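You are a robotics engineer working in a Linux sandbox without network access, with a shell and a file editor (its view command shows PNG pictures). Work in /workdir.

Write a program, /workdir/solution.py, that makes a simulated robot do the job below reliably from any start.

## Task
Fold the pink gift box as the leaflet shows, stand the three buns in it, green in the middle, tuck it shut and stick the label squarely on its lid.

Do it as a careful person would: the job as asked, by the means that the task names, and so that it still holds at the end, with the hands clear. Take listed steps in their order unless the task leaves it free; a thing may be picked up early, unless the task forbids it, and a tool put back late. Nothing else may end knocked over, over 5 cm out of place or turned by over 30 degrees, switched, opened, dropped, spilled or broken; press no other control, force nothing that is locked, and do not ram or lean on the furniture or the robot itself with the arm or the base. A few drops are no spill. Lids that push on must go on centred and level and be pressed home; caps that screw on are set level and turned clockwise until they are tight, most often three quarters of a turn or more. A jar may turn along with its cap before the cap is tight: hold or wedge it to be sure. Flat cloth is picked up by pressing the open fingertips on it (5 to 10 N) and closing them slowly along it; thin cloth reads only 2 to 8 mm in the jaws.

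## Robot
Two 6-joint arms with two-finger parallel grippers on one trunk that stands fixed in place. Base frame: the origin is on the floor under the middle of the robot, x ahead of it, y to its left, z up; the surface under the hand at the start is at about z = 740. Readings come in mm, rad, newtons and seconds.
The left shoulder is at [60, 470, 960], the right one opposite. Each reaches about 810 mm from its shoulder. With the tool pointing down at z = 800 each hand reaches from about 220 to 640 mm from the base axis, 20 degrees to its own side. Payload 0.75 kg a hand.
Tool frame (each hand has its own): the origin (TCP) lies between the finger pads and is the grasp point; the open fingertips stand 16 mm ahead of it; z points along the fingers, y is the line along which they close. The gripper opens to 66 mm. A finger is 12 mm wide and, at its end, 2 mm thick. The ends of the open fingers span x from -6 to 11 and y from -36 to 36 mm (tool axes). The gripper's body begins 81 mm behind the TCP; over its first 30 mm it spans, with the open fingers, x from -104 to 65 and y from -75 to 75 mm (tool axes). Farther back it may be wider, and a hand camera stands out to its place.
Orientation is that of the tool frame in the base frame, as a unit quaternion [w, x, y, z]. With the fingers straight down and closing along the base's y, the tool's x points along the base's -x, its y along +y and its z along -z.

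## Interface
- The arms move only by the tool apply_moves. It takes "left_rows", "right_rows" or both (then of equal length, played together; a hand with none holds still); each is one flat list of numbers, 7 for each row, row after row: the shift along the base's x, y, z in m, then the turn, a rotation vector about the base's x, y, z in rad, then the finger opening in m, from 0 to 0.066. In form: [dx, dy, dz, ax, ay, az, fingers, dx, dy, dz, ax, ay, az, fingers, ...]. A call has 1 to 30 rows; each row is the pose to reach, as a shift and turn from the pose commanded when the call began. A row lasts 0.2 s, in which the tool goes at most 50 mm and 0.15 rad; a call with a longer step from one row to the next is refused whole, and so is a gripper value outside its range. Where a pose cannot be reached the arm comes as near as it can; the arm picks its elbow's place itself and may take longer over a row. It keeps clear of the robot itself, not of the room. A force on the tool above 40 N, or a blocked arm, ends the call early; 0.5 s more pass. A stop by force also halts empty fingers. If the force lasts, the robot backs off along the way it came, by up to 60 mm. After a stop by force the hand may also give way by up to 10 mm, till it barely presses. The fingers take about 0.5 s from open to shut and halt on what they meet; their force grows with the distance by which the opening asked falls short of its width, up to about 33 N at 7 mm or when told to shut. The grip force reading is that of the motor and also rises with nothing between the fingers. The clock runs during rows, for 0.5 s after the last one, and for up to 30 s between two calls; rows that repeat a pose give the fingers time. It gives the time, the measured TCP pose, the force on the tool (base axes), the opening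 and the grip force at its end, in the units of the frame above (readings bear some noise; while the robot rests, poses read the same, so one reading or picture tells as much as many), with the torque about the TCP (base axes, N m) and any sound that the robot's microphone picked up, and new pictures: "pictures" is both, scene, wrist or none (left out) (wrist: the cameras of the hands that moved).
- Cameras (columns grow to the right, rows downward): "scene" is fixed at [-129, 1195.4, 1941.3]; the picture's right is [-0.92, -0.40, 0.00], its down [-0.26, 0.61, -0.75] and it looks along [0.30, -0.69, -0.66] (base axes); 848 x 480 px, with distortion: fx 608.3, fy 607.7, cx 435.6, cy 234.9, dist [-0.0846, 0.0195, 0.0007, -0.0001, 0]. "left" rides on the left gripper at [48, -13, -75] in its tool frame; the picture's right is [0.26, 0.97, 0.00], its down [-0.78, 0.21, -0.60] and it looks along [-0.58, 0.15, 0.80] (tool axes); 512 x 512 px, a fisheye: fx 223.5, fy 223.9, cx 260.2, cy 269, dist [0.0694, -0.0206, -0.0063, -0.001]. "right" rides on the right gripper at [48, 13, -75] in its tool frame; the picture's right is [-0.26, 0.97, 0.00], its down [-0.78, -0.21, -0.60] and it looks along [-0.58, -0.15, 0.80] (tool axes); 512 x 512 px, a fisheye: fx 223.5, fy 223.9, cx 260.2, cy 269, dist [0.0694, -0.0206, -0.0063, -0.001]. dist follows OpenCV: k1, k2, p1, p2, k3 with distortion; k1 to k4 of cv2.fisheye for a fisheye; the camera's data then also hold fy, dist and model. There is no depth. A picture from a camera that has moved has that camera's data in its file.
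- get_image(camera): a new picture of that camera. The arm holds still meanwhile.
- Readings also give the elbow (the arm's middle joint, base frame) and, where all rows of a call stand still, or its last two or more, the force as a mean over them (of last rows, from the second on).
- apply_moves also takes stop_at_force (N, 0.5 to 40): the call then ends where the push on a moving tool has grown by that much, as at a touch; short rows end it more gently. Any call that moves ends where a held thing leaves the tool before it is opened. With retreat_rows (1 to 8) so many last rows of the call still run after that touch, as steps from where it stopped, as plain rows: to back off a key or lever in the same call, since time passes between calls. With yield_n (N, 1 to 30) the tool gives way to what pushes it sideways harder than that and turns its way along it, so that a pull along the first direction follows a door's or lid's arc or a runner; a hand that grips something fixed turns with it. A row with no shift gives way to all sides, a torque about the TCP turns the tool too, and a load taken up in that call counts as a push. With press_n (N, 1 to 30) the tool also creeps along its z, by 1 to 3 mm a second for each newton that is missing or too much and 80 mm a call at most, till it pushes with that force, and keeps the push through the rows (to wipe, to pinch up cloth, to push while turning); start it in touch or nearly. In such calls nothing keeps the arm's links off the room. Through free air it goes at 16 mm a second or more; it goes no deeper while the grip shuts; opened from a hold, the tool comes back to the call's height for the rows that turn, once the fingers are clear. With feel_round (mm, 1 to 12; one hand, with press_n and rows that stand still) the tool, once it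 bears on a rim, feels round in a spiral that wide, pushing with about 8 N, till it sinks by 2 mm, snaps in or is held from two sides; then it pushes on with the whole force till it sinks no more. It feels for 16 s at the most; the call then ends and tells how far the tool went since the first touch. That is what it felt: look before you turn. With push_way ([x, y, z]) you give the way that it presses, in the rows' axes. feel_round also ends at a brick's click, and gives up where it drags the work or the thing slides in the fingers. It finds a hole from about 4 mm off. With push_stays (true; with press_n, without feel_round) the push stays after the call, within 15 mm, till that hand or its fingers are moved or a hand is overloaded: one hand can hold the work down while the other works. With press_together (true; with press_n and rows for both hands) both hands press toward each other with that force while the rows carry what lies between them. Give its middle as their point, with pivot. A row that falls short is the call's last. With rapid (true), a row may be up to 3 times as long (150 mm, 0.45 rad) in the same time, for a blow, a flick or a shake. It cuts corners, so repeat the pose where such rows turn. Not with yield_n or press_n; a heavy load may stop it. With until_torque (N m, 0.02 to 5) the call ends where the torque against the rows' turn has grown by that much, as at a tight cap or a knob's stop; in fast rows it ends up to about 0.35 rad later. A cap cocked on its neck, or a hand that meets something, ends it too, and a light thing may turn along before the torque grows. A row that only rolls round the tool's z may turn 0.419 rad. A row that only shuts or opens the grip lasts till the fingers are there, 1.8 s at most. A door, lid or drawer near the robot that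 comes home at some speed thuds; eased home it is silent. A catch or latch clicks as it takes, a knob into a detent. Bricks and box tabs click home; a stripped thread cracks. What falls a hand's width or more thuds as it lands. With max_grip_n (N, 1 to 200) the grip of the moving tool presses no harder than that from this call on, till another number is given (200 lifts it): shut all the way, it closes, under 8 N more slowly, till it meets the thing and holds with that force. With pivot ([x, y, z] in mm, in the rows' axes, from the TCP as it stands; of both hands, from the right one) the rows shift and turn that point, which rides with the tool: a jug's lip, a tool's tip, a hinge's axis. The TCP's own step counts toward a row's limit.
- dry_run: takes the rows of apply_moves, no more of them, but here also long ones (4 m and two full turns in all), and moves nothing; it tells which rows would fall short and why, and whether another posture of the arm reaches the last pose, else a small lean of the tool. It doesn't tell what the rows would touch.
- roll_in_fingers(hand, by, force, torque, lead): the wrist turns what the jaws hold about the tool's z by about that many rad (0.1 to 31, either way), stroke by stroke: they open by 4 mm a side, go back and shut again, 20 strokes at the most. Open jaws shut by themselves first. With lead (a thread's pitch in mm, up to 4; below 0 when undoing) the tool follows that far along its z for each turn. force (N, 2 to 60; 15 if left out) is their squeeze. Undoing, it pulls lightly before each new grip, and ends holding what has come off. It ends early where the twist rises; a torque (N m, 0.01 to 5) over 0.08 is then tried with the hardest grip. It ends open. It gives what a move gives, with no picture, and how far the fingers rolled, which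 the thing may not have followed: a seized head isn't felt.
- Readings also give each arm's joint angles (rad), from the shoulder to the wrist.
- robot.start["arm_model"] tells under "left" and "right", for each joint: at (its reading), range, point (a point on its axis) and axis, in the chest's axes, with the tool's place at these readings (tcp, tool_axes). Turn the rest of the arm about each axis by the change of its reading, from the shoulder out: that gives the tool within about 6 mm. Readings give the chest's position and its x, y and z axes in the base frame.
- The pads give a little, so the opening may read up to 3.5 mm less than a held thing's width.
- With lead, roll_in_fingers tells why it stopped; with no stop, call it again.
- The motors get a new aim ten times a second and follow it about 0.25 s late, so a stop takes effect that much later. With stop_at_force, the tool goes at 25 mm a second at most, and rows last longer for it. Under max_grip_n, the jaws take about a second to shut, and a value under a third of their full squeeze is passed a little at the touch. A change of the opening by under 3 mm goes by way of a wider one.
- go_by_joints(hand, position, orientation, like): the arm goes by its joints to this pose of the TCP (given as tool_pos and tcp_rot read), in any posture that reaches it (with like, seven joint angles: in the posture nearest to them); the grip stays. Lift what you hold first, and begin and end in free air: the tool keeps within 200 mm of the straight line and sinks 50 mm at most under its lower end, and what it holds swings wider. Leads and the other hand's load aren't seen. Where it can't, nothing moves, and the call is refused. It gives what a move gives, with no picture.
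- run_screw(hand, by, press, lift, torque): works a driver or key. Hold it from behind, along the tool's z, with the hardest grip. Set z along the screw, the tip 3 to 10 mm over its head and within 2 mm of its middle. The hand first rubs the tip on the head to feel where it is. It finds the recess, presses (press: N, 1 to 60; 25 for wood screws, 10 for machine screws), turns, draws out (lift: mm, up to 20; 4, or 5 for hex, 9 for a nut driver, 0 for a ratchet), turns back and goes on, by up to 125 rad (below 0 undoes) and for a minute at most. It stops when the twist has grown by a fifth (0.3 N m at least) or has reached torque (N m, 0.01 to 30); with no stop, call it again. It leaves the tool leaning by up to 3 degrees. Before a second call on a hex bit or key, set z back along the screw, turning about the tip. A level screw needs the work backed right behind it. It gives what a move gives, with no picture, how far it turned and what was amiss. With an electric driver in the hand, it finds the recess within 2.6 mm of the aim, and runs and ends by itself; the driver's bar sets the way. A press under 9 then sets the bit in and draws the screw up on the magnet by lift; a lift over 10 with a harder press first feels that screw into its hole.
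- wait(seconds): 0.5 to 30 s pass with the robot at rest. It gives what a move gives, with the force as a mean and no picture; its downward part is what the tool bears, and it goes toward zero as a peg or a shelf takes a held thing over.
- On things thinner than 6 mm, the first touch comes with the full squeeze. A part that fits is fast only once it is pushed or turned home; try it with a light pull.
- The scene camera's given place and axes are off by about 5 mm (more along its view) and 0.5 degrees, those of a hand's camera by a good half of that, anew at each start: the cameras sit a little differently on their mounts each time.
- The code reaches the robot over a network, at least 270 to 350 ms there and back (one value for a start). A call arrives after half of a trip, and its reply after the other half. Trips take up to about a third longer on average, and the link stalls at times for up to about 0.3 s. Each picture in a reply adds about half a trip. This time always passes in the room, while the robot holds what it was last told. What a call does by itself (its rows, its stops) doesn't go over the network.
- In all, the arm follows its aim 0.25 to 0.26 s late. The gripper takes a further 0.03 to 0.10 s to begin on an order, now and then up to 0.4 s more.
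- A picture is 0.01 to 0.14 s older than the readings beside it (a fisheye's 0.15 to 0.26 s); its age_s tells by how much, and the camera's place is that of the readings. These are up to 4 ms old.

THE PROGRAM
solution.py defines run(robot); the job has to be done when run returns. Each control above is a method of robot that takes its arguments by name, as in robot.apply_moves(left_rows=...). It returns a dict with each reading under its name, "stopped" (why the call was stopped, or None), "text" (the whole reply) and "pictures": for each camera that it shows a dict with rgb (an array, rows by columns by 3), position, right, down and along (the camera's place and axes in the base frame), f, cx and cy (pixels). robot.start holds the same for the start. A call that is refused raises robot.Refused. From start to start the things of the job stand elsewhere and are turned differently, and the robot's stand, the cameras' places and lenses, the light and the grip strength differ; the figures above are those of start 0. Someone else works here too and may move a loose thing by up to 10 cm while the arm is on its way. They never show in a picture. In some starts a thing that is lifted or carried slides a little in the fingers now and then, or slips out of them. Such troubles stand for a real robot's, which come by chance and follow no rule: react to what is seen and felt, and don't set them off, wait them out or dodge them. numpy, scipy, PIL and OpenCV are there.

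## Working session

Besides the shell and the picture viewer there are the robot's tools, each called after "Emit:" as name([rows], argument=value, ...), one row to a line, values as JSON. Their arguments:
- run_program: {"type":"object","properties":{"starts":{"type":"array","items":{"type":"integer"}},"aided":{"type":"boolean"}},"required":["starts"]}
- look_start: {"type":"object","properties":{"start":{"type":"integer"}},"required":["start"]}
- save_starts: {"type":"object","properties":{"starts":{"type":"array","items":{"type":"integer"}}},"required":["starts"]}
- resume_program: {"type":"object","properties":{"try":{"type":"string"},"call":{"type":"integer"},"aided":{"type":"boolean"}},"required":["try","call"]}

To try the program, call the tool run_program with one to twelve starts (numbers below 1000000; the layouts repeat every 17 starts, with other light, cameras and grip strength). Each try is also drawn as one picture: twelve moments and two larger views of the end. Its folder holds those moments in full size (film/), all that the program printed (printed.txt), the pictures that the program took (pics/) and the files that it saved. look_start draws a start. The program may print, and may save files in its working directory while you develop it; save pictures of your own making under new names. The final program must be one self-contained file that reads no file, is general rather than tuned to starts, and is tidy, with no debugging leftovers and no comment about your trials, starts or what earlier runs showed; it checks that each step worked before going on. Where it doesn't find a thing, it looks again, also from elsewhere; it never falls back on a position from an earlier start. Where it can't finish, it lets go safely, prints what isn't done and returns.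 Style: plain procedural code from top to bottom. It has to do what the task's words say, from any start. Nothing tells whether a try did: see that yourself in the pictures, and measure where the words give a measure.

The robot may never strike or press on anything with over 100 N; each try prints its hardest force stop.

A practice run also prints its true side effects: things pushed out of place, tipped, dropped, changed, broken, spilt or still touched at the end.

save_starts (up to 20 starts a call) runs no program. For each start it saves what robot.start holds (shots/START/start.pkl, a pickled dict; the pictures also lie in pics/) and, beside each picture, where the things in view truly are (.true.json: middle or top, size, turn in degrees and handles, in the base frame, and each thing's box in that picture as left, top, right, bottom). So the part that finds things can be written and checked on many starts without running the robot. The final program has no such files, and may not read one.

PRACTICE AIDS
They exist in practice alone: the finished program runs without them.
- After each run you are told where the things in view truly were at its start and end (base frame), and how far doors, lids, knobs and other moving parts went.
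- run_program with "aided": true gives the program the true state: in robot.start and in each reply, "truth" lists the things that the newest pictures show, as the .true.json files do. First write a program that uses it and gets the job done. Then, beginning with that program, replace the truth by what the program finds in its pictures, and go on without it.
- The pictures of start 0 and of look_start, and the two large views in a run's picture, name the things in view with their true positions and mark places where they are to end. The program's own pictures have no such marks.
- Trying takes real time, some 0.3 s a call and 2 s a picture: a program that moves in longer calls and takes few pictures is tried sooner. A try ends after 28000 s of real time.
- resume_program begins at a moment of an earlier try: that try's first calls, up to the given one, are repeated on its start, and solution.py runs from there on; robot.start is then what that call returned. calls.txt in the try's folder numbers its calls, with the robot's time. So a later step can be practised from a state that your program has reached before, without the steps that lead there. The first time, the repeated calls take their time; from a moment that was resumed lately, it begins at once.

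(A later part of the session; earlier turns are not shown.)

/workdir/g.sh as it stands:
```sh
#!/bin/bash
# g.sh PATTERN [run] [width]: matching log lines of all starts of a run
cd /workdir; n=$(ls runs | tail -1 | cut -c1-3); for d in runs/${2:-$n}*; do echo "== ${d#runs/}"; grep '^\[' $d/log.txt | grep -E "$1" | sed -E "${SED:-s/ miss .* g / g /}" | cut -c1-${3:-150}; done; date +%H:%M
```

```bash
cd /workdir && cat src/40_fold.py
```

```text
# ---------------------------------------------------------------- holding, prying, sliding

def rest(seconds):
    take_reply(W["robot"].wait(seconds=seconds))


def on_card(hand, x, y, R, gap, above=0, force=0):
    """A waypoint at which the lowest corner of the fingertips stands on the flat card, or above it."""
    corner = 5 * abs(R[2, 0]) + (gap / 2 + 2) * abs(R[2, 1])
    return at(hand, (x, y, 2.4 + corner + above), R, gap, (0, 0, -force))


def hold_down(hand, x, y, R, force=17, gap=66, above=80):
    """Press the card onto the table with the fingertips."""
    path = [on_card(hand, x, y, R, gap, *step) for step in ((above, 0), (8, 0), (0.5, 0), (0, force))]
    arrive({hand: path})
    move(hand, *path[1:])


def let_go(hand, rise=70):
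    p = goal(hand)[0]
    move(hand, pose(p), pose(p + 4 * UP), pose(p + rise * UP))


def pry(hand, name, hinge, out, length, camera, angle):
    """Lever a flat panel up: one fingertip stands on its crease, the other grips its edge."""
    way, hinge = vec(cos(out), sin(out), 0), vec(*hinge, 0)
    outer = 1 if grip_axes(0, 0, camera)[:, 1] @ way > 0 else -1

    def at_edge(lean, off, z, down=0, inward=0):
        return at(hand, hinge + way * (length + off) + UP * z, grip_axes(out, lean, camera), length,
                  -UP * down - way * inward, outer)

    def on_crease(lean, inward=0):
        return dict(at(hand, hinge + UP * 2.4, grip_axes(out, lean, camera), length,
                       -UP * 12 - way * inward, -outer), gap=length - 20)

    for _ in range(3):
        if W["folds"][name] > 9:
            return
        arrive({hand: [at_edge(5, 6, 40), on_crease(0), on_crease(-angle)]})
        W["doubts"].add(name)
        move(hand, at_edge(5, 6, 8))
        move(hand, at_edge(5, 6, 3), at_edge(5, 5, 0), at_edge(5, 0, 0, 1, 3.5), at_edge(5, 0, 0, 3, 3.5),
             at_edge(2.2, 0, 0, 12, 3.5), speed=40)
        W[hand]["gap"] = length - 20
        move(hand, *[on_crease(lean, 3.5) for lean in (2.2, 2.2, 2.2, 1.2, 0.2)],
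             *[on_crease(-lean) for lean in np.linspace(3, angle, int(angle / 5))], max_grip_n=9)
        where(hand, "pried")  # DEV
        W[hand]["gap"] = length + 4
        wide = min(length + 12, 66)
        move(hand, at(hand, hinge + UP * 4, grip_axes(out, -angle, camera), wide, finger=-outer),
             at(hand, hinge + UP * 45, grip_axes(out, 5 - angle, camera), wide, finger=-outer), max_grip_n=200)
        W["folds"][name] = 0.43 * angle
        locate(hand)
    demand(name, 9)


def on_panel(hand, name, folds, point, R=None, gap=None, push=(0, 0, 0), finger=0):
    """A waypoint that rides on a panel of the left half, mirrored for the right hand."""
    shift, P = panel_frame(name, folds)
    return with_folds(hand, folds, at(hand, shift + P @ vec(*point), None if R is None else P @ R, gap, P @ vec(*push), finger))


def slide(place):
    """Drag the blank toward a place with both hands on its flat side panels."""
    def both(*steps):
        return {hand: [at(hand, (20, 125, z), grip_axes(0, 0, 150), 66, -force * UP) for z, force in steps]
                for hand in HANDS}

    arrive(both((60, 0)))
    move_both(both((10, 0), (3, 0), (2.5, 6)))
    paths = both((2.5, 6))
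    for W["place"] in np.linspace(W["place"], place, 5)[1:]:
        for hand, (point,) in both((2.5, 6)).items():
            paths[hand].append(dict(point, push=point["push"] + 2.4 * unit(point["p"] - paths[hand][-1]["p"])))
    for path in paths.values():
        path += [dict(path[-1], push=path[-1]["push"] * part) for part in (1, 1, 0.8, 0.6, 0.4, 0.2, 0, 0)]
    move_both(paths, speed=50)
    move_both(both((5, 0), (70, 0)))


def place_blank(place, far, turned):
    for _ in range(5):
        if not is_off(place, far, turned):
            return
        slide(place + 0.15 * (place - W["place"]))
        locate("left")
    if is_off(place, 2 * far, 2 * turned):
        raise Trouble("the blank does not slide into place")


# ---------------------------------------------------------------- the front and back walls
# A crease springs back by about 40 %, so each is bent far beyond square and held there for a while.

def on_wall(wall, angle, point, R, gap, most, force):
    """A pinch on a long wall. Beyond the angle `most` the hand turns no further, to stay off the table, and bears down."""
    shift, P = panel_frame(wall, {wall: angle})
    axes = panel_frame(wall, {wall: min(angle, most)})[1] @ R
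    push = vec(-0.1 * np.sign(point[0]), 0, -1) * np.interp(angle, (105, most, most + 8), (0, 6, force))
    return with_folds("left", {wall: angle}, at("left", shift + P @ point - UP * max(angle - most, 0) / 7, axes, gap, push))


def front_pinch(angle, gap=0, back=0):
    R = rz(-24) @ grip_axes(180, 90, 90)
    return on_wall("front wall", angle, vec(-91, 42, CARD / 2) - back * R[:, 2], R, gap, 134, 11)


def back_pinch(angle, gap=0, back=0):
    R = rz(-37) @ grip_axes(90, 90, 180)
    return on_wall("back wall", angle, vec(100 + 0.7 * back, 91 + 0.75 * back, CARD / 2), R, gap, 124, 10)


def ear_pinch(wall, ear, gap=0, back=0, finger=0):
    point = vec(74, 124, CARD / 2 - 2 * finger) + back * vec(0.9, 0.6, 0)
    return on_panel("left", "left back ear", {"back wall": wall, "left back ear": ear}, point,
                    rz(-38) @ grip_axes(90, 90, 180), gap, finger=finger)


def demand_card(hand, name):
    if not 1.0 < W["reply"][hand + "_finger_gap"] < 5.5:
        raise Trouble("the %s is not between the fingers" % name)


def swing(pinch, start, end, **options):
    move("left", *[pinch(a) for a in np.linspace(start, end, int(abs(end - start) / 4) + 2)[1:]], **options)


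def crease_wall(pinch, wall, ear, start, peak):
    demand_card("left", wall)
    W["doubts"] |= {wall, "left " + ear}
    swing(pinch, start, 128)
    swing(pinch, 128, peak, max_grip_n=10)
    rest(8)
    where("left", "over")  # DEV
    swing(pinch, peak, 128)
    swing(pinch, 128, 92, max_grip_n=200)
    W["folds"].update({wall: 87, "left " + ear: -8})


def scoop_front_wall():
    """Raise the pried front wall with a finger behind it, and pinch it."""
    angle = W["folds"]["front wall"]
    R = ry(-5) @ grip_axes(90, 24, 90)
    overlap = min(58.5 * sin(angle) - 4, 18) / -R[2, 2]

    def behind(angle, up=0, out=0, force=0, gap=62):
        shift, P = panel_frame("front wall", {"front wall": angle})
        point = shift + P @ vec(-110, 50, 0) + overlap * R[:, 2] + vec(-out, 0, up)
        return with_folds("left", {"front wall": angle}, at("left", point, R, gap, (force, 0, 0), finger=-1))

    travel({"left": [behind(angle, 45, 7), front_pinch(90, 20)]})
    W["doubts"].add("front wall")
    move("left", behind(angle, 0, 7), behind(angle), behind(angle, force=1.2), behind(angle, force=2.4),
         *[behind(a, (a - angle) / 35, 0, 2.4, min(overlap * cos(a) / sin(a) + 20, 62))
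           for a in np.linspace(angle, 88, 12)], speed=60)
    where("left", "raised")  # DEV
    move("left", behind(88, 2, force=2.4, gap=0), speed=15, hold=2)
    move("left", *[front_pinch(93, gap, 21 - overlap) for gap in (0, 12, 12)],
         front_pinch(93, 12), front_pinch(93, 12), front_pinch(90), hold=2)
    where("left", "pinched")  # DEV
    W["folds"]["front wall"] = 88


def fold_front_wall():
    if W["folds"]["front wall"] > 82:
        return
    place_blank(vec(374, 35, 0), 9, 3.5)
    travel({"left": [at("left", (-60, 150, 90), grip_axes(90, 0, 120), 66)]})
    hold_down("right", 17, 56, grip_axes(100, 33, 270), gap=46)
    pry("left", "front wall", (-51, 80), 180, 59, 90, 42)
    scoop_front_wall()
    let_go("right", 15)
    move("right", at("right", (30, 150, 90)))
    W["place"] = vec(360, 40, 3)
    move("left", front_pinch(88), speed=50)
    crease_wall(front_pinch, "front wall", "front ear", 88, 152)
    move("left", front_pinch(92, 24), front_pinch(92, 24, 50))
    locate("left", 1)
    W["folds"]["right front ear"] = W["folds"]["left front ear"]
    demand("front wall", 82)


def raise_back_wall():
    """The back wall has no free edge, so it is drawn up by its ear."""
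    pry("left", "left back ear", (70, 99), 90, 48.7, 180, 33)
    under = [at("left", point, grip_axes(60, 33, 170), 30, finger=1) for point in
             ((78, 158, 40), (78, 155, 10), (78, 153, 4.5), (78, 142, 4.5), (78, 139, 13), (77, 132, 22))]
    up = [ear_pinch(a, np.interp(a, (0, 45, 90), (62, 38, -4))) for a in np.linspace(0, 98, 14)]
    travel({"left": under[:1] + up})
    W["doubts"] |= {"back wall", "left back ear"}
    move("left", *under[1:], ear_pinch(0, 62, 30, finger=1), speed=45)
    move("left", ear_pinch(0, 62, 6, finger=1), ear_pinch(0, 62), hold=2)
    demand_card("left", "left back ear")
    move("left", *up)
    where("left", "up")  # DEV
    move("left", ear_pinch(80, -4), ear_pinch(62, 0), ear_pinch(62, 0, 50), ear_pinch(54, 0, 50, 20), back_pinch(52, 50, 88))
    W["folds"].update({"back wall": 42, "left back ear": 8})
    locate("left")
    demand("back wall", 28)


def grip_back_wall(angle):
    arrive({"left": [back_pinch(angle, 50, 88)] + [back_pinch(a) for a in np.linspace(angle, 135, 8)]})
    W["doubts"].add("back wall")
    move("left", back_pinch(angle, 50), back_pinch(angle), hold=3)
    where("left", "deep")  # DEV
    demand_card("left", "back wall")


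def leave_back_wall():
    move("left", back_pinch(88), back_pinch(88, 40), back_pinch(88, 40, 88))


def fold_back_wall():
    if W["folds"]["back wall"] > 81:
        return
    if W["folds"]["back wall"] < 28:
        place_blank(vec(362, 42, 3), 14, 5)
    hold_down("right", 0, 156, grip_axes(90, 28, 90))
    if W["folds"]["back wall"] < 28:
        raise_back_wall()
    angle = max(W["folds"]["back wall"], 52)
    grip_back_wall(angle)
    let_go("right")
    park("right")
    crease_wall(back_pinch, "back wall", "back ear", angle, 151)
    W["place"] = side_place("right")
    move("left", back_pinch(90), speed=50)
    leave_back_wall()
    locate("left", 1)
    demand("back wall", 81)


# ---------------------------------------------------------------- the side walls

def side_place(hand):
    """Where the box lies while a side is folded: within both hands' reach, and clear of the feeder."""
    return vec(372, W["side y"] if hand == "right" else -45, 0)


def fold_ear(hand, wall, peak=142):
    way, name = (1 if wall == "back" else -1), "left %s ear" % wall
    leans = ((58, 80, 104), (50, 54, 62), (90, 100, 115)) if way > 0 else ((106, 98, 88), (46, 50, 54), (90, 95, 113))
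    ear, stands = "%s %s ear" % (hand, wall), min(W["folds"][wall + " wall"], 88)

    def behind(angle, off=0, up=0, out=0):
        shift, P = panel_frame(name, {wall + " wall": np.interp(angle, (40, 100), (stands, stands + 3)), name: angle})
        R = grip_axes(*[np.interp(angle, (0, 80, 145), lean) for lean in leans])
        point = shift + P @ vec(way * np.interp(angle, (55, 100), (62, 80)), 139, -4 - off) + vec(0, out, up)
        return with_folds(hand, {name: angle}, at(hand, point, R, 0, P[:, 2] * (off == 0) * max(angle, 0) / 108))

    start = W["folds"][ear]
    path = [behind(start, 10, 50, 40), behind(start, 10)] + [behind(a) for a in np.linspace(start, peak, 12)]
    travel({hand: path})
    W["doubts"] |= {ear, wall + " wall"} - W["fixed"]
    move(hand, *path[1:], speed=70)
    where(hand, "ear")  # DEV
    rest(6)
    move(hand, *[behind(a, 1) for a in np.linspace(peak, 70, 6)], dict(behind(70, 3, 70, 30), gap=10), pose(gap=66))
    W["folds"][ear] = 82


def on_inner_wall(outer, inner, off=0, reach=36):
    """A point on the inner wall's outside, with the outer wall and the double crease above it at these angles."""
    top = inner * np.interp(inner, (22, 100), (0.1, 0.5))
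    shift, P = panel_frame("left inner wall", {"left outer wall": outer, "left wall top": top, "left inner wall": inner - top})
    return shift + P @ vec(-9, 168 + reach, -off)


def under_side(hand, outer, inner, lean, gap, off=0, up=0):
    R = ry(np.interp(lean, (18, 38), (-26, 0))) @ grip_axes(90, lean, 180)
    return with_folds(hand, side_folds(outer, inner), at(hand, on_inner_wall(outer, inner, off) + UP * up, R, gap, finger=1))


def scoop_path(hand):
    under = [at(hand, (-9, y, z), grip_axes(90, 38, 180), 44, finger=1)
             for y, z in ((240, 50), (238, 10), (234, 4.5), (210, 4.5))]
    return under + [under_side(hand, *step) for step in (
        (10, 22, 42, 44), (25, 28, 46, 44), (45, 36, 40, 44), (62, 45, 30, 44), (76, 56, 20, 40), (84, 70, 12, 34),
        (85, 90, 10, 30))]


def lift_side(hand):
    """Scoop the side up with a finger under the pried inner wall."""
    path = scoop_path(hand)
    travel({hand: path})
    W["doubts"] |= {hand + " outer wall", hand + " inner wall"}
    move(hand, *path[1:], speed=60, hold=10)
    where(hand, "lifted")  # DEV
    move(hand, *[under_side(hand, *step, 44) for step in ((78, 70, 14), (62, 52, 22), (42, 36, 32))],
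         under_side(hand, 42, 36, 32, 44, 8, 45), speed=80)
    W["folds"].update({hand + " outer wall": 50, hand + " wall top": 17, hand + " inner wall": 23})


def side_axes(lean):
    return ry(-12) @ grip_axes(90, lean, 0)


def on_side(hand, z, gap=0, force=0, y=100.3):
    return at(hand, (-3, y, z), side_axes(0), gap, -force * UP)


def roll_side(hand):
    """Push the outer wall up, roll the inner wall over the ears and squeeze the two together."""
    outer = W["folds"][hand + " outer wall"]
    bent = W["folds"][hand + " wall top"] + W["folds"][hand + " inner wall"]

    def push(outer, inner, reach, lean, y, off=1, up=0, force=0):
        """One fingertip on the inner wall, the other as far out as y."""
        point = on_inner_wall(outer, max(inner, bent), off, reach) + vec(5, 0, up)
        gap = min((y - point[1]) / cos(lean), 66)
        return with_folds(hand, side_folds(outer, max(inner, bent)), at(hand, point, side_axes(lean), gap, (0, -force * cos(inner), -force), 1))

    def squeeze(gap, z, force, lean=-4):
        return at(hand, (-3, 106.5 - gap / 2, z), side_axes(lean), gap, -force * UP)

    # Pushed close to the double crease, the card bends at both of its lines and not only at the nearer one.
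    path = [push(outer, bent, 22, 17, 300, 18, 50), push(outer, bent, 22, 17, 300, 14), push(outer, bent, 20, 20, 300, 4),
            push((outer + 82) / 2, bent, 18, 24, 300, 2), push(82, 48, 16, 24, 135), push(88, 70, 15, 22, 116, force=2.5),
            push(89, 95, 15, 16, 109, force=3.5), squeeze(24, 50, 4.5, 6), squeeze(24, 38, 4, 0), squeeze(24, 21, 3)]
    travel({hand: path})
    W["doubts"] |= {hand + " outer wall", hand + " inner wall"}
    move(hand, *path[1:7], speed=50)
    where(hand, "95")  # DEV
    move(hand, *path[7:8], speed=50)
    where(hand, "125")  # DEV
    move(hand, *path[8:], speed=50)
    where(hand, "deep")  # DEV
    # As the jaws close they slide down the walls and draw the tab into its slot.
    move(hand, squeeze(18, 18, 4), squeeze(13, 15, 5), speed=12, hold=2)
    move(hand, on_side(hand, 12, 9.5, 6), speed=6)
    move(hand, on_side(hand, 11, 6, 9), speed=6, hold=1)
    where(hand, "pinched")  # DEV
    move(hand, on_side(hand, 11, 6), on_side(hand, 11, 28), on_side(hand, 90, 28))
    W["folds"].update({hand + " outer wall": 90, hand + " wall top": 75, hand + " inner wall": 104})


def press_tab(hand):
    path = [on_side(hand, z, 0, force, 98) for z, force in ((90, 0), (68, 0), (64, 0), (62, 9))]
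    travel({hand: path})
    move(hand, *path[1:], hold=4, speed=40)
    where(hand, "tab")  # DEV
    move(hand, on_side(hand, 64, y=98), on_side(hand, 90, 30))


def carry_box(hand, place):
    """Drag the box to a place by a finished side wall."""
    arrive({hand: [on_side(hand, 90, 36), on_side(hand, 32)]})
    move(hand, on_side(hand, 32, 36), on_side(hand, 32), hold=2)
    path = [on_side(hand, 33) for W["place"] in np.linspace(W["place"], place, 5)]
    move(hand, *path, speed=70, hold=1)
    move(hand, on_side(hand, 33, 30), on_side(hand, 90, 40))


def place_tray(hand, place, far=12, turned=4):
    for _ in range(3):
        if not is_off(place, far, turned):
            return
        carry_box(hand, place)
        locate(hand)
    raise Trouble("the box does not follow the hand")


def fold_side(hand):
    holder, outer = OTHER[hand], hand + " outer wall"
    if outer in W["fixed"]:
        return
    if hand == "left":
        place_tray("right", side_place(hand))
        hold_down(holder, 14, 50, grip_axes(160, 27, 268), 14, 0, 100)
    else:
        hold_down(holder, 0, 50, ry(-12) @ grip_axes(90, 22, 0), 14, 0, 100)
    locate(hand, 1)
    if W["folds"][outer] < 20:
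        pry(hand, hand + " inner wall", (-14, 167), 90, 57, 0, 42)
    for wall in ("back", "front"):
        if W["folds"]["%s %s ear" % (hand, wall)] < 66:
            fold_ear(hand, wall)
            locate(hand)
            demand("%s %s ear" % (hand, wall), 66)
    mark(hand + "_ears")  # DEV
    if W["folds"][outer] < 30:
        lift_side(hand)
        locate(hand)
        demand(outer, 30)
    if hand == "right":
        square_walls()
    mark(hand + "_lifted")  # DEV
    lock_side(hand)
    if hand == "right":
        leave_back_wall()
    else:
        let_go(holder, 110)
    park(holder)


def square_walls():
    """Folding an ear tips its wall outward, but the first side only locks over walls that stand square."""
    nudge = [at("right", (x, 70, z), ry(-6) @ grip_axes(90, 15, 90), 0, (force, 0, 0)) for x, z, force in
             ((-80, 130, 0), (-80, 48, 0), (-60, 48, 0), (-57, 48, 1.2))]
    travel({"right": nudge})
    move("right", *nudge[1:], nudge[-1], nudge[-1], *nudge[::-1], speed=70)
    W["folds"]["front wall"] = 88
    let_go("left", 110)
    angle = W["folds"]["back wall"]
    grip_back_wall(angle)
    move("left", *[dict(back_pinch(a), push=-6 * UP) for a in np.linspace(angle, 89, 6)])
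    where("left", "held")  # DEV
    W["folds"]["back wall"] = 89
    locate("right", 1)


def lock_side(hand):
    outer = hand + " outer wall"
    for _ in range(3):
        clicks = W["clicks"]
        if W["folds"][outer] < 80:
            roll_side(hand)
            locate(hand)
        if W["folds"][outer] >= 80:
            press_tab(hand)
            if W["clicks"] > clicks:
                break
            W["doubts"] |= {outer, hand + " inner wall"}
            locate(hand)
    else:
        raise Trouble("the %s tab has not clicked home" % hand)
    locked = [hand + " " + part for part in ("front ear", "back ear", "outer wall", "wall top", "inner wall")]
    W["folds"].update(dict.fromkeys(locked, 89.7))
    W["fixed"] |= set(locked)
```

```bash
cd /workdir && cat src/60_lid.py src/75_run.py src/80_dev.py dev/all.py dev/e33.py
```

```text
# ---------------------------------------------------------------- the lid

WINGS = ("left lid wing", "right lid wing")


def both_hands(waypoint, *steps):
    return {hand: [waypoint(hand, *step) for step in steps] for hand in HANDS}


def wing_pinch(hand, angle, gap=0, back=0):
    R = rz(angle) @ grip_axes(90, 60, 90)
    point = vec(52.5, 92, 116) + rz(angle) @ vec(0, 21, 0) - back * R[:, 2]
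    return with_folds(hand, {"left lid wing": angle}, at(hand, point, R, gap))


def wing_squeeze(hand, angle, out=0):
    """One finger behind the upright lid, the other on the wing's outside."""
    point = vec(52.5, 92 + out, 116) + rz(angle) @ vec(np.interp(angle, (30, 90), (3.5, 1.5)), 37, 0)
    R = grip_axes(90, 65, 90)
    gap = np.interp(angle, (80, 105), (61, 54)) - point[0]
    force = np.interp(angle, (45, 90, 140), (0, 1.6, 2.2)) * (out == 0)
    return with_folds(hand, {"left lid wing": angle}, at(hand, point, R, gap, (0, -force, 0), -np.sign(R[0, 1])))


def bend_wings():
    arrive(both_hands(wing_pinch, (0, 50, 60), (0,), (45,), (88,)))
    W["doubts"] |= set(WINGS)
    move_both(both_hands(wing_pinch, (0, 50), (0,)), hold=3)
    where("left", "wings pinched"); where("right")  # DEV
    move_both(both_hands(wing_pinch, *zip(np.linspace(0, 88, 12))), hold=10)
    where("left", "wings bent"); where("right")  # DEV
    move_both(both_hands(wing_pinch, *zip(np.linspace(88, 48, 6)), (48, 30), (48, 30), (48, 30, 55)))
    W["folds"].update(dict.fromkeys(WINGS, 47))


def crease_wings(peak=142):
    start = min(W["folds"][wing] for wing in WINGS)
    paths = both_hands(wing_squeeze, (start, 35), (start, 8), *zip(np.linspace(start, peak, 12)))
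    arrive(paths)
    W["doubts"] |= set(WINGS)
    move_both(paths, speed=40)
    where("left", "wings squeezed"); where("right")  # DEV
    rest(6)
    R = grip_axes(90, 65, 90)
    move_both({hand: [wing_squeeze(hand, a, 1) for a in np.linspace(peak, 100, 4)]
               + [at(hand, (27, y, 116), R, 66) for y in (100, 160)] for hand in HANDS}, speed=60)
    W["folds"].update(dict.fromkeys(WINGS, 87))


def flap_pinch(angle, gap=0, back=0):
    R = ry(-angle) @ grip_axes(90, 57, 90)
    point = vec(52.5 + angle / 15, 0, 158.5) + ry(-angle) @ vec(0, 0, 27) - back * R[:, 2]
    return with_folds("right", {"tuck flap": angle}, at("right", point, R, gap, -UP * (gap == 0) * angle / 20))


def bend_flap(peak=100):
    arrive({"right": [flap_pinch(0, 50, 60)] + [flap_pinch(a) for a in np.linspace(0, peak, 5)]})
    W["doubts"].add("tuck flap")
    move("right", flap_pinch(0, 50), flap_pinch(0), hold=3)
    where("right", "flap pinched")  # DEV
    move("right", *[flap_pinch(a) for a in np.linspace(0, peak, 12)], hold=5)
    where("right", "flap bent")  # DEV
    move("right", *[flap_pinch(a) for a in np.linspace(peak, 54, 6)], flap_pinch(54, 1), flap_pinch(54, 30), flap_pinch(54, 30),
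         flap_pinch(54, 30, 60))
    W["folds"]["tuck flap"] = 50


def lid_axes(lid, lean):
    return ry(-lean) @ grip_axes(90, max(32 - lid / 2, 4), 90)


def lid_cage(lid, flap, reach=39, off=0):
    """The right hand astride the lid's front corner: one fingertip on the tuck flap, one on the lid."""
    folds = {"back wall": 90, "lid": lid, "tuck flap": flap}
    R = lid_axes(lid, np.clip(lid + flap / 2 - 86, -6, 26))
    front = -np.sign(R[0, 1])
    (shift, P), L = panel_frame("tuck flap", folds), panel_frame("lid", folds)[1]
    point = shift + P @ vec(208.5 + reach, 0, -1.5)
    gap = ((point - vec(51.5, 0, 60)) @ L[:, 2] + 3) / max(front * R[:, 1] @ L[:, 2], 0.1)
    push = P[:, 2] * max(flap - 52, 0) / 18 + L[:, 2] * lid / 35
    return with_folds("right", folds, at("right", point - off * P[:, 2], R, np.clip(gap + max(40 - lid, 0), 0, 66), push, front))


def on_lid(lid, lean, gap, press=0, off=0):
    folds = {"back wall": 90, "lid": lid, "tuck flap": 100}
    (shift, P), R = panel_frame("lid", folds), lid_axes(lid, lean)
    return with_folds("right", folds, at("right", shift + P @ vec(176, 0, -1.5 - off), R, gap, P[:, 2] * press, np.sign(R[0, 1])))


def back_stop(force=0, off=0):
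    return at("left", (57 + off, 8, 48 + off), grip_axes(44, 58, 330), 0, (-force, 0, 0))


def shut_lid():
    lid, flap = W["folds"]["lid"], W["folds"]["tuck flap"]
    down = [lid_cage(lid, flap, 25, off) for off in (20, 6)]
    down += [lid_cage(*step) for step in np.linspace((lid, flap, 25), (53, flap + 16, 36), 8)]
    travel({"left": [back_stop(0, 30), back_stop()]})
    move("left", back_stop())
    arrive({"right": down + [lid_cage(69, 103)]})
    W["doubts"] |= {"lid", "tuck flap"}
    move("right", *down[1:], speed=50)
    where("right", "lid down")  # DEV
    for steps in (np.linspace((53, flap + 16, 36), (54, 107, 39), 7), np.linspace((54, 107, 39), (69, 105, 30), 4)):
        move_both({"right": [lid_cage(*step) for step in steps],
                   "left": [back_stop(max(step[1] - 75, 0) / 16) for step in steps]}, speed=40)
        where("right", "tuck"); where("left")  # DEV
    gap = W["right"]["gap"]
    move_both({"right": [on_lid(a, lean, gap, 3) for a, lean in ((72, 16), (76, 5), (82, -3), (90, -5))]
               + [on_lid(91, -5, gap, 5)], "left": [back_stop()]}, speed=40)
    where("right", "shut")  # DEV
    rest(8)
    move_both({"right": [on_lid(90, -5, gap, 0, off) for off in (0, 10, 70)],
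               "left": [back_stop(0, off) for off in (0, 5, 40)]}, speed=50)
    W["folds"].update({"lid": 91, "tuck flap": 88})


def fold_lid():
    """Bend the tuck flap and both wings of the upright lid."""
    if max(W["folds"][wing] for wing in WINGS) < 20:
        place_tray("left", TRAY_PLACE, 28, 8)
    if W["folds"]["tuck flap"] < 35:
        park("left")
        bend_flap()
        locate("right")
        demand("tuck flap", 35)
    if min(W["folds"][wing] for wing in WINGS) < 30:
        bend_wings()
        locate_wings()
        for wing in WINGS:
            demand(wing, 30)
    if min(W["folds"][wing] for wing in WINGS) < 78:
        crease_wings()
        locate_wings()
        for wing in WINGS:
            demand(wing, 78)


def locate_wings():
    for hand in HANDS:
        W["doubts"] = {hand + " lid wing"}
        locate(hand, 1)


def tuck_lid():
    if W["folds"]["lid"] < 30:
        shut_lid()
        W["doubts"] = {"lid"}
        park("left")
        locate("right", 2)
    demand("lid", 86)


# ---------------------------------------------------------------- the job

def survey():
    calibrate()
    survey_label()
    place = W["place"]
    for W["side y"] in range(45, 101, 5):
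        W["place"] = side_place("right")
        if all(clearance("right", q, W["things"]["feeder"]) > 10
               for point in scoop_path("right") for q in postures("right", point["p"], point["R"])):
            break
    W["place"] = place
    print("side y", W["side y"]); tlocate_off()  # DEV


def back_off():
    """Stop pressing, let go of whatever the fingers hold, and get both hands clear."""
    for hand in HANDS:
        W[hand]["gap"] = W["reply"][hand + "_finger_gap"]
    for hand in sorted(HANDS, key=lambda hand: W[hand]["push"][2], reverse=True):
        p, R = goal(hand)
        move(hand, pose(), pose(gap=min(W[hand]["gap"] + 14, 66)), hold=2, max_grip_n=200)
        for way in (40 * UP - 70 * R[:, 2], 90 * UP, 30 * UP):
            try:
                move(hand, pose(p + way), speed=70)
                break
            except Trouble:
                continue
    for hand in HANDS:
        park(hand)


STEPS = [("survey", survey), ("clear", clear_buns), ("front", fold_front_wall), ("back", fold_back_wall),
         ("right", lambda: fold_side("right")), ("left", lambda: fold_side("left")), ("buns", box_buns),
         ("lid", fold_lid), ("tuck", tuck_lid), ("label", stick_label)]


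# ---------------------------------------------------------------- DEV
import pickle, os, time, sys, traceback
np.set_printoptions(precision=1, suppress=True, linewidth=200)
LOG = []
_print = print
def print(*a, **k):
    with open('log.txt', 'a') as f: _print('[%d]' % DEV['n'], *a, **k, file=f)
def say(*a): _print(*a); print(*a)
DEV = dict(n=0, truth={}, t0=time.time())
class Spy:
    def __init__(s, robot): 
        s.r = robot; s.start = robot.start; s.Refused = robot.Refused
        for t in s.start.get('truth', []): DEV['truth'][t['name'].replace('pink gift box ', '')] = dict(t, n=-1)
    def __getattr__(s, name):
        def call(**k):
            r = getattr(s.r, name)(**k)
            DEV['n'] += 1
            for t in r.get('truth', []): DEV['truth'][t['name'].replace('pink gift box ', '')] = dict(t, n=DEV['n'])
            derive()
            if 'left_tool_pos' in r: take_reply(r)
            extra = {a: b for a, b in r.items() if not a.startswith(('left_', 'right_', 'chest', 'left joints', 'right joints', 'stops so')) and a not in ('text', 'time_s', 'truth', 'pictures', 'arm_model') and not DEV.get('fake') and b}
            if extra: print(name, extra)
            with open('log.pkl', 'ab') as f: pickle.dump(dict(r, n=DEV['n'], call=name, arms={h: dict(W[h]) for h in HANDS}, place=W.get('place'), W={k: v for k, v in W.items() if k not in ('robot', 'reply', 'views')}), f)
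            return r
        return call
def mark(name):
    pickle.dump(({k: v for k, v in W.items() if k != 'robot'}, DEV['n']), open('mark_%s_%d.pkl' % (name, DEV['n']), 'wb'))
    print('MARK', name, 'call', DEV['n'], 't', W['reply']['time_s'], 'real', int(time.time() - DEV['t0']))
def restore(robot, path):
    d, DEV['n'] = pickle.load(open(path, 'rb')); W.update(d); W['robot'] = robot; take_reply(robot.start)
def short(n): return ''.join(w[0] for w in n.split()).upper()
def truth(tag=''):
    T = {k: v for k, v in DEV['truth'].items() if v['n'] == DEV['n']}
    b = T.get('pink gift box')
    print(tag, b and (b['centre'], b['yaw'] + 90, b['tilt']), ' '.join('%s=%.0f' % (short(k), v['now']) for k, v in sorted(T.items()) if 'now' in v and abs(v['now']) > 0.7))
def run(robot):
    W.setdefault('things', {}); W['balance'] = dict(left=np.float32(1), right=np.float32(1), scene=np.float32(1))
    try: dev(Spy(robot))
    except Exception: say(" < ".join("%s:%d" % (f.name, f.lineno) for f in traceback.extract_tb(sys.exc_info()[2])[::-1]), repr(sys.exc_info()[1])[:300])
    print('real', int(time.time() - DEV['t0']))
def resume(robot, run, n):
    import glob
    with open(glob.glob('/workdir/runs/%s*' % run)[0] + '/log.pkl', 'rb') as f:
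        while True:
            x = pickle.load(f)
            if x['n'] == n: break
    W.update(x.get('W') or pickle.load(open('/workdir/runs/006_start9/mark_cal.pkl', 'rb'))[0]); W.update(x['arms'], place=x['place'], robot=robot); DEV['n'] = n
    if DEV.get('fake'): robot.r.r = robot.start = dict(robot.start, **{k: v for k, v in x.items() if k not in ('pictures', 'arms', 'place', 'W', 'box', 'n', 'call')})
    take_reply(robot.start)
def true_place():
    b = DEV['truth']['pink gift box']; hs = [b['yaw'] + 90]
    for k, v in DEV['truth'].items():
        if v['n'] == b['n'] and (k.endswith('outer wall') or k in ('front wall', 'back wall')):
            h = np.degrees(np.arctan2(v['axis'][1], v['axis'][0])); hs.append(hs[0] + (h - hs[0] + 45) % 90 - 45)
    return vec(b['centre'][0], b['centre'][1], np.mean(hs))
def tlocate():
    if DEV.get('fake'): return
    if 'toff' not in W: W['toff'] = W['place'] - true_place()
    W['place'] = true_place() + W['toff']
    W.setdefault('folds', {}).update({k: v['now'] for k, v in DEV['truth'].items() if 'now' in v and v['n'] == DEV['n']})
def where(hand, tag=''):
    o, B = box_frame(W['place']); m = vec(1, SIDE[hand], 1); r = lambda v: ' '.join('%.1f' % x for x in v)
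    T = {k: v for k, v in DEV['truth'].items() if v['n'] == DEV['n']}; b = T.get('pink gift box'); old = DEV.setdefault('shown', {})
    ch = {k: v['now'] for k, v in T.items() if 'now' in v and abs(v['now'] - old.get(k, 0)) > 1.2}; old.update(ch)
    print(tag, hand[0], 'miss', r(m * (B.T @ (tip(hand)[0] - goal(hand)[0]))), 'F', r(m * (B.T @ vec(*W['reply'][hand + '_ft_force']))), 'g', W['reply'][hand + '_finger_gap'], '|',
          b and '%d %d %d h%d t%d' % (*b['centre'], b['yaw'] + 90, b['tilt']), ' '.join('%s=%.0f' % (short(k), v) for k, v in sorted(ch.items())))
def moving(*names): DEV['moving']=names
def peek(hand,tag=''):
    look(hand); tlocate(); where(hand,tag)
def with_folds(hand, folds, point): return dict(point, folds={k.replace('left', hand): v for k, v in folds.items()})
def derive():
    T = DEV['truth']; n = DEV['n']; b = T.get('pink gift box')
    if not b or b['n'] != n: return
    B = rz(b['yaw'] + 90)
    for wall, sg in (('front', -1), ('back', 1)):
        if T.get(wall + ' wall', {}).get('n') == n: continue
        for h in HANDS:
            e = T.get('%s %s ear' % (h, wall), {})
            if e.get('n') == n:
                a = vec(*e['axis']) @ B * sg * SIDE[h]
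                T[wall + ' wall'] = dict(now=np.degrees(np.arctan2(a[2], sg * a[0])), n=n, axis=B[:, 1])
def expect(name, lo, hi=200):
    v = DEV['truth'].get(name, {}).get('now', lo)
    if not DEV.get('fake') and not lo <= v <= hi: raise Trouble('%s %s' % (name, v))
def tbuns():
    if 'toff' not in W: return
    o, B = box_frame(W['place']); out = [t for t in W['reply'].get('truth', []) if 'bun' in t['name']]
    print('buns', [(t['name'][0], *((vec(*t['centre']) + vec(*W['toff'][:2], 0) - o) @ B).round().astype(int).tolist(), t['tilt']) for t in out])
def tlocate_off():
    if not DEV.get('fake') and 'pink gift box' in DEV['truth']: W['toff'] = W['place'] - true_place(); print('toff', W['toff'])
def tfit(hand, fit, sigma, share, n):
    T = {k: v for k, v in DEV['truth'].items() if v['n'] == DEV['n']}
    has = 'pink gift box' in T and 'toff' in W
    err = fit[:3] - (true_place() + W['toff'] if has else W['place'])
    ang = [(k, a, T.get(k, {}).get('now', np.nan), s) for k, a, s in zip(NAMES[1:], fit[3:], sigma[3:])]
    if hand == 'arrive' and share > 0.6 and np.abs(fit[:3] - W['place']).max() < 3: return
    print('see', hand[0], int(n), 'q%.2f' % share, fit[:3].round().astype(int), 'err', err, 's%.1f' % sigma[:2].max(), ' '.join('%s=%.0f/%.0f~%.0f' % (short(k), a, t, s) for k, a, t, s in ang if k in W['doubts'] or abs(a - t) > 5 and 'top' not in k))
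def tlabel(tag):
    if DEV.get('fake'): return
    print(tag, [(in_box('left', vec(*t['centre']) + vec(*W['toff'][:2], 0)), t['yaw'] + 90 - true_place()[2], t['tilt'], t['foot_top_z']) for t in W['reply'].get('truth', []) if t['name'] == 'order label'])
def steps(robot, first='survey', last='label', tries=1):
    names = [n for n, _ in STEPS]
    if first == 'survey': begin(robot); note_cameras()
    for name, step in STEPS[names.index(first):names.index(last) + 1]:
        for k in range(tries):
            try:
                if k: back_off(); W['buns'] = W['buns'] * (name != 'buns'); locate('left', 2)
                step(); break
            except Trouble as e:
                if k == tries - 1: raise
                print('TROUBLE', name, e)
        mark(name)
    park(*HANDS)
def auto_resume(robot):
    """Find the logged call that this resumed try begins at."""
    import glob
    t, p = robot.start['time_s'], robot.start['left_tool_pos']
    for d in sorted(glob.glob('/workdir/runs/%s*/log.pkl' % open('/workdir/dev/from.txt').read().strip())):
        with open(d, 'rb') as f:
            while True:
                try: x = pickle.load(f)
                except EOFError: break
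                if abs(x.get('time_s', -9) - t) < 0.6 and norm(vec(*x['left_tool_pos']) - p) < 1.5 and norm(vec(*x['right_tool_pos']) - robot.start['right_tool_pos']) < 1.5:
                    W.update(x['W']); W.update(x['arms'], place=x['place'], robot=robot); DEV['n'] = x['n']; take_reply(robot.start)
                    for m in glob.glob(d[:-7] + 'mark_*.pkl'):
                        if pickle.load(open(m, 'rb'))[1] == x['n']: restore(robot, m)
                    print('resumed', d[14:-8], x['n']); return
    raise Trouble('no such moment')
def side_folds(outer, inner):
    top = inner * np.interp(inner, (22, 100), (0.1, 0.5))
    return {"left outer wall": outer, "left wall top": top, "left inner wall": inner - top}
def dev(robot): steps(robot, tries=2)
def dev(robot):
    auto_resume(robot)
    lock_side('right'); leave_back_wall(); park('left'); mark('right')
    steps(robot,'left','buns')
```

```bash
cd /workdir && cat dev/tr.py && grep '^\[' runs/062_start3/log.txt | sed -n '1,200p' | cut -c1-170 | awk -F'[][]' '$2>=212 && $2<=236'
```

```text
"""tr.py RUN a b NAMES: true angles per call"""
from u import *
L=logs(sys.argv[1]); last={}
for n in range(int(sys.argv[2]),int(sys.argv[3])+1):
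    if n not in L: continue
    T={short(t['name'][14:]):t['now'] for t in L[n].get('truth',[]) if 'now' in t}
    ch={k:v for k,v in T.items() if k in sys.argv[4:] and abs(v-last.get(k,-99))>0.6}; last.update(ch)
    if ch: print(n,' '.join('%s=%.1f'%kv for kv in sorted(ch.items())),end='; ')
[212] see l 1 q0.60 [373 -47  -1] err [-0.9  0.2  0.1] s1.2 LOW=49/nan~1 LIW=26/24~3
[214] see l 2 q0.72 [372 -48   0] err [-1.  -0.4  0.3] s0.6 LOW=48/nan~1 LIW=26/24~3
[214] MARK left_lifted call 214 t 610.3 real 174
[217] 95 l miss 3.2 2.5 -1.4 F -1.0 2.8 3.6 g 25.7 | 371 -47 741 h0 t0 LBE=90 LIW=41 LWT=57
[218] 125 l miss 0.4 1.4 -1.8 F -1.6 2.8 3.9 g 24.4 | 371 -47 741 h0 t0 LIW=46 LOW=87 LWT=86
[219] deep l miss -0.7 -0.2 0.2 F -2.1 2.4 5.5 g 24.4 | 371 -47 741 h0 t0 LIW=63 LOW=89 LWT=97
[220] apply_moves {'stopped': 'stopped in row 6 (left hand): the held thing left the tool; the commanded pose is now the measured one', 'stopped in row 6 (left hand)': 't
[221] apply_moves {'stopped': 'stopped in row 1 (left hand): the held thing left the tool; the commanded pose is now the measured one', 'stopped in row 1 (left hand)': 't
[224] pinched l miss -2.8 1.3 -1.6 F -2.4 1.2 16.0 g 8.2 | 371 -46 741 h0 t0 LIW=110 LWT=70
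[226] see l 1 q0.83 [373 -46  -1] err [-0.8 -0.  -0.2] s1.0 LOW=92/90~1 LIW=111/109~3
[227] drift left [-1.4  0.5 -2.2] [ 3.8  8.4 -1.1]
[228] tab l miss 0.2 1.0 -0.0 F -0.8 0.7 14.8 g 0.0 | 371 -46 741 h0 t0 LBE=85 LFE=87 LIW=68 LOW=49 LWT=53
[230] see l 1 q0.75 [373 -49  -1] err [-1.6  0.3 -0.5] s0.6 LOW=52/nan~1 LIW=37/64~4
[232] see l 2 q0.81 [373 -49  -1] err [-1.3  0.  -0.4] s0.5 LOW=51/nan~1 LIW=37/64~4
[234] 95 l miss 0.2 2.9 -0.6 F -3.2 4.4 5.6 g 25.7 | 369 -76 741 h-2 t0 LOW=53 LWT=52
[235] 125 l miss 2.2 -0.8 7.9 F -4.3 6.7 14.8 g 23.4 | 372 -82 741 h-1 t0 LFE=84 LIW=59 LOW=51 LWT=60
[236] deep l miss 6.9 -12.9 37.7 F -8.7 13.9 32.1 g 22.4 | 378 -94 741 h-1 t0 LIW=41 LOW=49 LWT=77
```

```bash
cd /workdir && for r in 056 057 058 059 060 061 062; do ./g.sh '(deep|pinched|tab) [lr] .*(WT|IW)|click' $r 140 | grep -v '^[0-9][0-9]:' | sed -E 's/apply_moves //; s/\| [0-9 -]+ h[-0-9]+ t[0-9]+//' | cut -c1-90; done | head -120
```

```text
== 056_start1
[155] deep l g 2.2  BW=86 FW=88 LFE=-14 RFE=84 RIW=25 RWT=15
[160] deep r g 26.4  RBE=89 RFE=89 RIW=62 ROW=89 RWT=98
[161] pinched r g 8.4  BW=91 RIW=110 RWT=70
[166] {'heard': 'click'}
[166] tab r g 0.0  RFE=91 RIW=95 RWT=84
[167] clicks 1
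== 057_start1
[155] deep l g 2.2  BW=85 FW=88 LBE=1 LFE=-14 RFE=84 RIW=25 RWT=15
[160] deep r g 26.8  RBE=89 RFE=89 RIW=62 ROW=89 RWT=98
[164] {'heard': 'click'}
[164] pinched r g 9.0  FW=86 RIW=99 RWT=82
[169] tab r g 0.0  RIW=84 RWT=95
[170] clicks 1
== 058_start1
[130] deep l g 2.2  BW=82 LBE=1 LLW=-1 L=-0 RWT=1
[183] deep l g 2.2  BW=71 FW=88 LLW=-1 L=-0 RFE=85 RIW=24
[188] deep r g 26.8  RBE=89 RFE=89 RIW=87 RLW=-2 ROW=89 RWT=76
[192] pinched r g 8.8  FW=81 LBE=-2 RIW=112 ROW=90 RWT=68
[200] deep r g 56.4  FW=83 LBE=5 RFE=104 RIW=113 ROW=79 RWT=2
[203] pinched r g 48.4  FW=85 LBE=1 RFE=88 RIW=118 RWT=4
== 058_start3
[172] deep l g 2.0  FW=88 LLW=-1 L=-0 RFE=84 RIW=26
[177] deep r g 24.4  RBE=89 RFE=89 RIW=90 RLW=-2 ROW=88 RWT=72
[180] pinched r g 8.6  FW=81 RIW=112 ROW=90 RWT=68
[186] deep r g 24.8  RIW=105 RWT=60
[189] pinched r g 8.6  RIW=115 RWT=65
[195] deep r g 25.7  RIW=103 ROW=89 RWT=58
[198] pinched r g 8.6  RIW=116 ROW=90 RWT=64
[202] TROUBLE right the right tab has not clicked home
[223] deep l g 2.0  BW=83 FW=88 RFE=84 RIW=68
[228] deep r g 25.7  FW=87 RFE=89 RIW=110 RLW=-0 RWT=54
[231] pinched r g 8.2  FW=84 RIW=116 RWT=64
[237] deep r g 26.1  RIW=106 ROW=89 RWT=56
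[240] pinched r g 8.6  RIW=112 ROW=90 RWT=68
[246] deep r g 26.4  RIW=106 ROW=89 RWT=55
[249] pinched r g 8.6  RIW=116 ROW=90 RWT=64
[253] lock_side:1492 < fold_side:1454 < <lambda>:1970 < steps:2081 < dev:2102 < run:2011 T
== 058_start6
== 058_start7
[203] deep l g 2.2  FW=88 LLW=-1 L=-0 RFE=84 RIW=24
[208] deep r g 25.9  FW=86 RBE=89 RFE=89 RIW=95 RLW=-2 ROW=89 RWT=69
[211] pinched r g 8.5  FW=81 LBE=-2 RIW=112 ROW=90
[217] deep r g 25.8  FW=83 RIW=104 ROW=89 RWT=59
[220] pinched r g 8.5  RIW=115 ROW=90 RWT=65
[226] deep r g 26.4  RIW=106 ROW=89 RWT=57
[229] pinched r g 8.4  RIW=116 ROW=90 RWT=64
[233] TROUBLE right the right tab has not clicked home
[255] deep l g 2.2  BW=83 FW=88 LLW=0 RFE=84 RIW=68
[260] deep r g 54.4  FW=92 RFE=126 RIW=115 ROW=78 RWT=2
== 058_start8
[176] deep l g 2.2  FW=88 LLW=-1 L=-0 RFE=84 RIW=24
[181] deep r g 26.6  FW=87 RBE=89 RFE=89 RIW=84 RLW=-2 ROW=88 RWT=76
[185] pinched r g 8.6  FW=83 RIW=111 ROW=90 RWT=69
== 059_start1
[155] deep l g 2.2  FW=88 LLW=-1 L=-1 RFE=85 RIW=23
[161] deep r g 26.8  RBE=89 RFE=89 RIW=60 ROW=89 RWT=98
[164] {'heard': 'click'}
[164] pinched r g 9.0  FW=87 RIW=99 RWT=82
[168] tab r g 0.0  RIW=86 RWT=93
[210] deep l g 24.8  LIW=61 LOW=89 LWT=98
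[214] {'heard': 'click'}
[214] pinched l g 9.0  LIW=99 LWT=81
[218] tab l g 0.0  LIW=97
== 059_start3
[151] deep l g 2.0  FW=88 LLW=-1 L=-0 RFE=84 RIW=29
[157] deep r g 26.7  FW=87 RBE=89 RFE=89 RIW=117 ROW=89 RWT=43
[161] pinched r g 8.2  LBE=-1 RIW=120 ROW=90 RWT=60
[167] deep r g 26.4  RIW=113 ROW=89 RWT=47
[172] pinched r g 8.6  RIW=120 ROW=90 RWT=60
[178] deep r g 25.7  FW=85 RIW=110 ROW=89 RWT=50
[181] pinched r g 8.2  RIW=119 ROW=90 RWT=60
[185] TROUBLE right the right tab has not clicked home
== 059_start6
[168] deep l g 2.1  FW=88 LLW=-1 L=-0 RFE=84 RIW=25
[174] deep r g 29.4  FW=86 RBE=89 RFE=89 RIW=58 ROW=89 RWT=98
[177] {'stopped': 'stopped in row 4 (right hand): the held thing left the tool; the comman
[179] pinched r g 8.4  RIW=100 RWT=81
[183] tab r g 0.0  RIW=86 RWT=94
[235] deep l g 26.4  LIW=60 LWT=97
[238] {'heard': 'click'}
[238] pinched l g 9.0  LIW=99 LWT=81
[242] tab l g 0.0  LIW=92 LWT=88
== 059_start8
[206] deep l g 2.2  FW=88 LLW=-1 L=-0 RFE=85 RIW=24
[212] deep r g 26.2  FW=87 RBE=89 RFE=89 RIW=60 ROW=89 RWT=98
[214] {'stopped': 'stopped in row 4 (right hand): the held thing left the tool; the comman
[216] pinched r g 8.6  LBE=-2 RIW=97 RWT=83
[220] tab r g 0.0  RIW=92 RWT=87
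[272] deep l g 26.4  LBE=89 LIW=59 LOW=89 LWT=98
[276] {'heard': 'click'}
[276] pinched l g 8.6  LIW=99 LWT=82
[282] tab l g 0.0  LIW=85 LWT=94
== 060_start3
[158] deep r g 25.4  RIW=130 RWT=30
[162] pinched r g 8.2  RIW=120 RWT=60
[170] deep r g 26.1  RFE=89 RIW=113 ROW=89 RWT=48
[173] pinched r g 8.6  RBE=90 RIW=120 ROW=90 RWT=60
[181] deep r g 26.4  RFE=89 RIW=115 ROW=89 RWT=48
[184] pinched r g 8.6  RBE=90 RIW=118 ROW=90 RWT=61
[188] lock_side:1530 < dev:2145 < run:2049 Trouble('the right tab has not clicked home')
== 061_start3
== 062_start3
[158] deep r g 22.8  RIW=73 ROW=90 RWT=89
[161] {'heard': 'click'}
[162] pinched r g 8.6  RIW=98 RWT=83
[166] tab r g 0.0  RIW=88 RWT=91
[219] deep l g 24.4  LIW=63 LOW=89 LWT=97
[224] pinched l g 8.2  LIW=110 LWT=70
[228] tab l g 0.0  LBE=85 LFE=87 LIW=68 LOW=49 LWT=53
[236] deep l g 22.4  LIW=41 LOW=49 LWT=77
[239] pinched l g 6.9  FW=89 LBE=87 LFE=87 LIW=103 LOW=-0 LWT=81 RIW=90
[247] deep l g 24.1  BW=90 LBE=86 LIW=87 LOW=5 LWT=74
[250] pinched l g 5.9  LIW=89 LOW=1 LWT=77
[260] tab l g 0.0  LBE=82 LIW=71 LOW=10 LWT=60
[268] lock_side:1531 < fold_side:1493 < <lambda>:2009 < steps:2120 < dev:2147 < run:2050 T
```

```bash
cd /workdir && for r in 056 057 059 062; do SED='s/x/x/' ./g.sh '\] tab [lr] ' $r 140 | grep -v '^[0-9][0-9]:' ; done; cat dev/u.py; sed -n '226,230p' runs/062_start3/calls.txt | cut -c1-200; ls runs/062_start3 runs/062_start3/film | head -40
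```

```text
== 056_start1
[166] tab r miss 0.2 0.1 1.2 F -0.1 -0.8 16.6 g 0.0 | 373 36 741 h0 t0 RFE=91 RIW=95 RWT=84
== 057_start1
[169] tab r miss 0.5 -0.9 -0.0 F 0.7 -3.0 16.8 g 0.0 | 375 40 741 h0 t0 RIW=84 RWT=95
== 059_start1
[168] tab r miss 1.5 1.0 -1.3 F 2.2 -3.2 13.4 g 0.0 | 379 40 741 h0 t0 RIW=86 RWT=93
[218] tab l miss -0.9 3.6 -0.2 F 1.5 -1.6 14.6 g 0.0 | 375 -50 741 h0 t0 LIW=97
== 059_start3
== 059_start6
[183] tab r miss -0.3 0.3 -1.5 F 2.0 -2.5 14.2 g 0.0 | 368 40 741 h0 t0 RIW=86 RWT=94
[242] tab l miss 0.7 0.8 -0.1 F 2.2 -3.0 12.7 g 0.0 | 370 -48 741 h0 t0 LIW=92 LWT=88
== 059_start8
[220] tab r miss -1.3 -0.2 -1.1 F 0.5 0.1 13.0 g 0.0 | 375 46 742 h1 t0 RIW=92 RWT=87
[282] tab l miss -0.5 -0.3 0.1 F 0.9 -2.0 14.0 g 0.0 | 378 -39 742 h0 t0 LIW=85 LWT=94
== 062_start3
[166] tab r miss -1.2 1.0 -0.4 F -1.5 -0.2 13.2 g 0.0 | 370 46 742 h1 t0 RIW=88 RWT=91
[228] tab l miss 0.2 1.0 -0.0 F -0.8 0.7 14.8 g 0.0 | 371 -46 741 h0 t0 LBE=85 LFE=87 LIW=68 LOW=49 LWT=53
[260] tab l miss -4.2 8.7 -16.8 F 0.7 -0.1 1.3 g 0.0 | 381 -127 741 h3 t0 LBE=82 LIW=71 LOW=10 LWT=60
import pickle, glob, sys
from PIL import Image, ImageDraw
from sol import *
import sol, builtins
print=builtins.print; sol.print=print
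W['balance'] = dict(left=np.float32(1), right=np.float32(1), scene=np.float32(1))
def rdir(r): return r if '/' in str(r) else sorted(glob.glob('/workdir/runs/%s*'%r))[-1]
def logs(r=''):
    L={}
    with open(rdir(r)+'/log.pkl','rb') as f:
        while True:
            try: x=pickle.load(f); L[x['n']]=dict(L.get(x['n']-1,{}),**x) if x['call']=='get_image' else x
            except EOFError: return L
def usemark(r,name): W.update(pickle.load(open(rdir(r)+'/mark_%s.pkl'%name,'rb'))[0])
def sheet(ims,cols=3,path='/workdir/pics/a.png',size=None,names=None):
    ims=[i if isinstance(i,Image.Image) else Image.fromarray(np.ascontiguousarray(i)) for i in ims]
    if size: ims=[i.resize((size,int(size*i.height/i.width)),Image.BICUBIC) for i in ims]
    w=max(i.width for i in ims); h=max(i.height for i in ims); cols=min(cols,len(ims))
    S=Image.new('RGB',(w*cols,h*((len(ims)+cols-1)//cols)))
    for k,i in enumerate(ims):
        S.paste(i,(w*(k%cols),h*(k//cols)))
        if names: ImageDraw.Draw(S).text((w*(k%cols)+3,h*(k//cols)+2),str(names[k]),fill=(255,255,0))
    S.save(path)
226 644.5 s apply_moves
227 644.9 s get_image
228 647.6 s apply_moves
229 650.7 s apply_moves
230 652.6 s apply_moves
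runs/062_start3:
calls.txt
film
film.png
log.pkl
log.txt
mark_left_ears_205.pkl
mark_left_lifted_214.pkl
mark_right_171.pkl
pics
printed.txt
solution.py

runs/062_start3/film:
00_440s.png
01_464s.png
02_489s.png
03_517s.png
04_547s.png
05_582s.png
06_582s.png
07_621s.png
08_660s.png
09_702s.png
10_739s.png
11_776s.png
```

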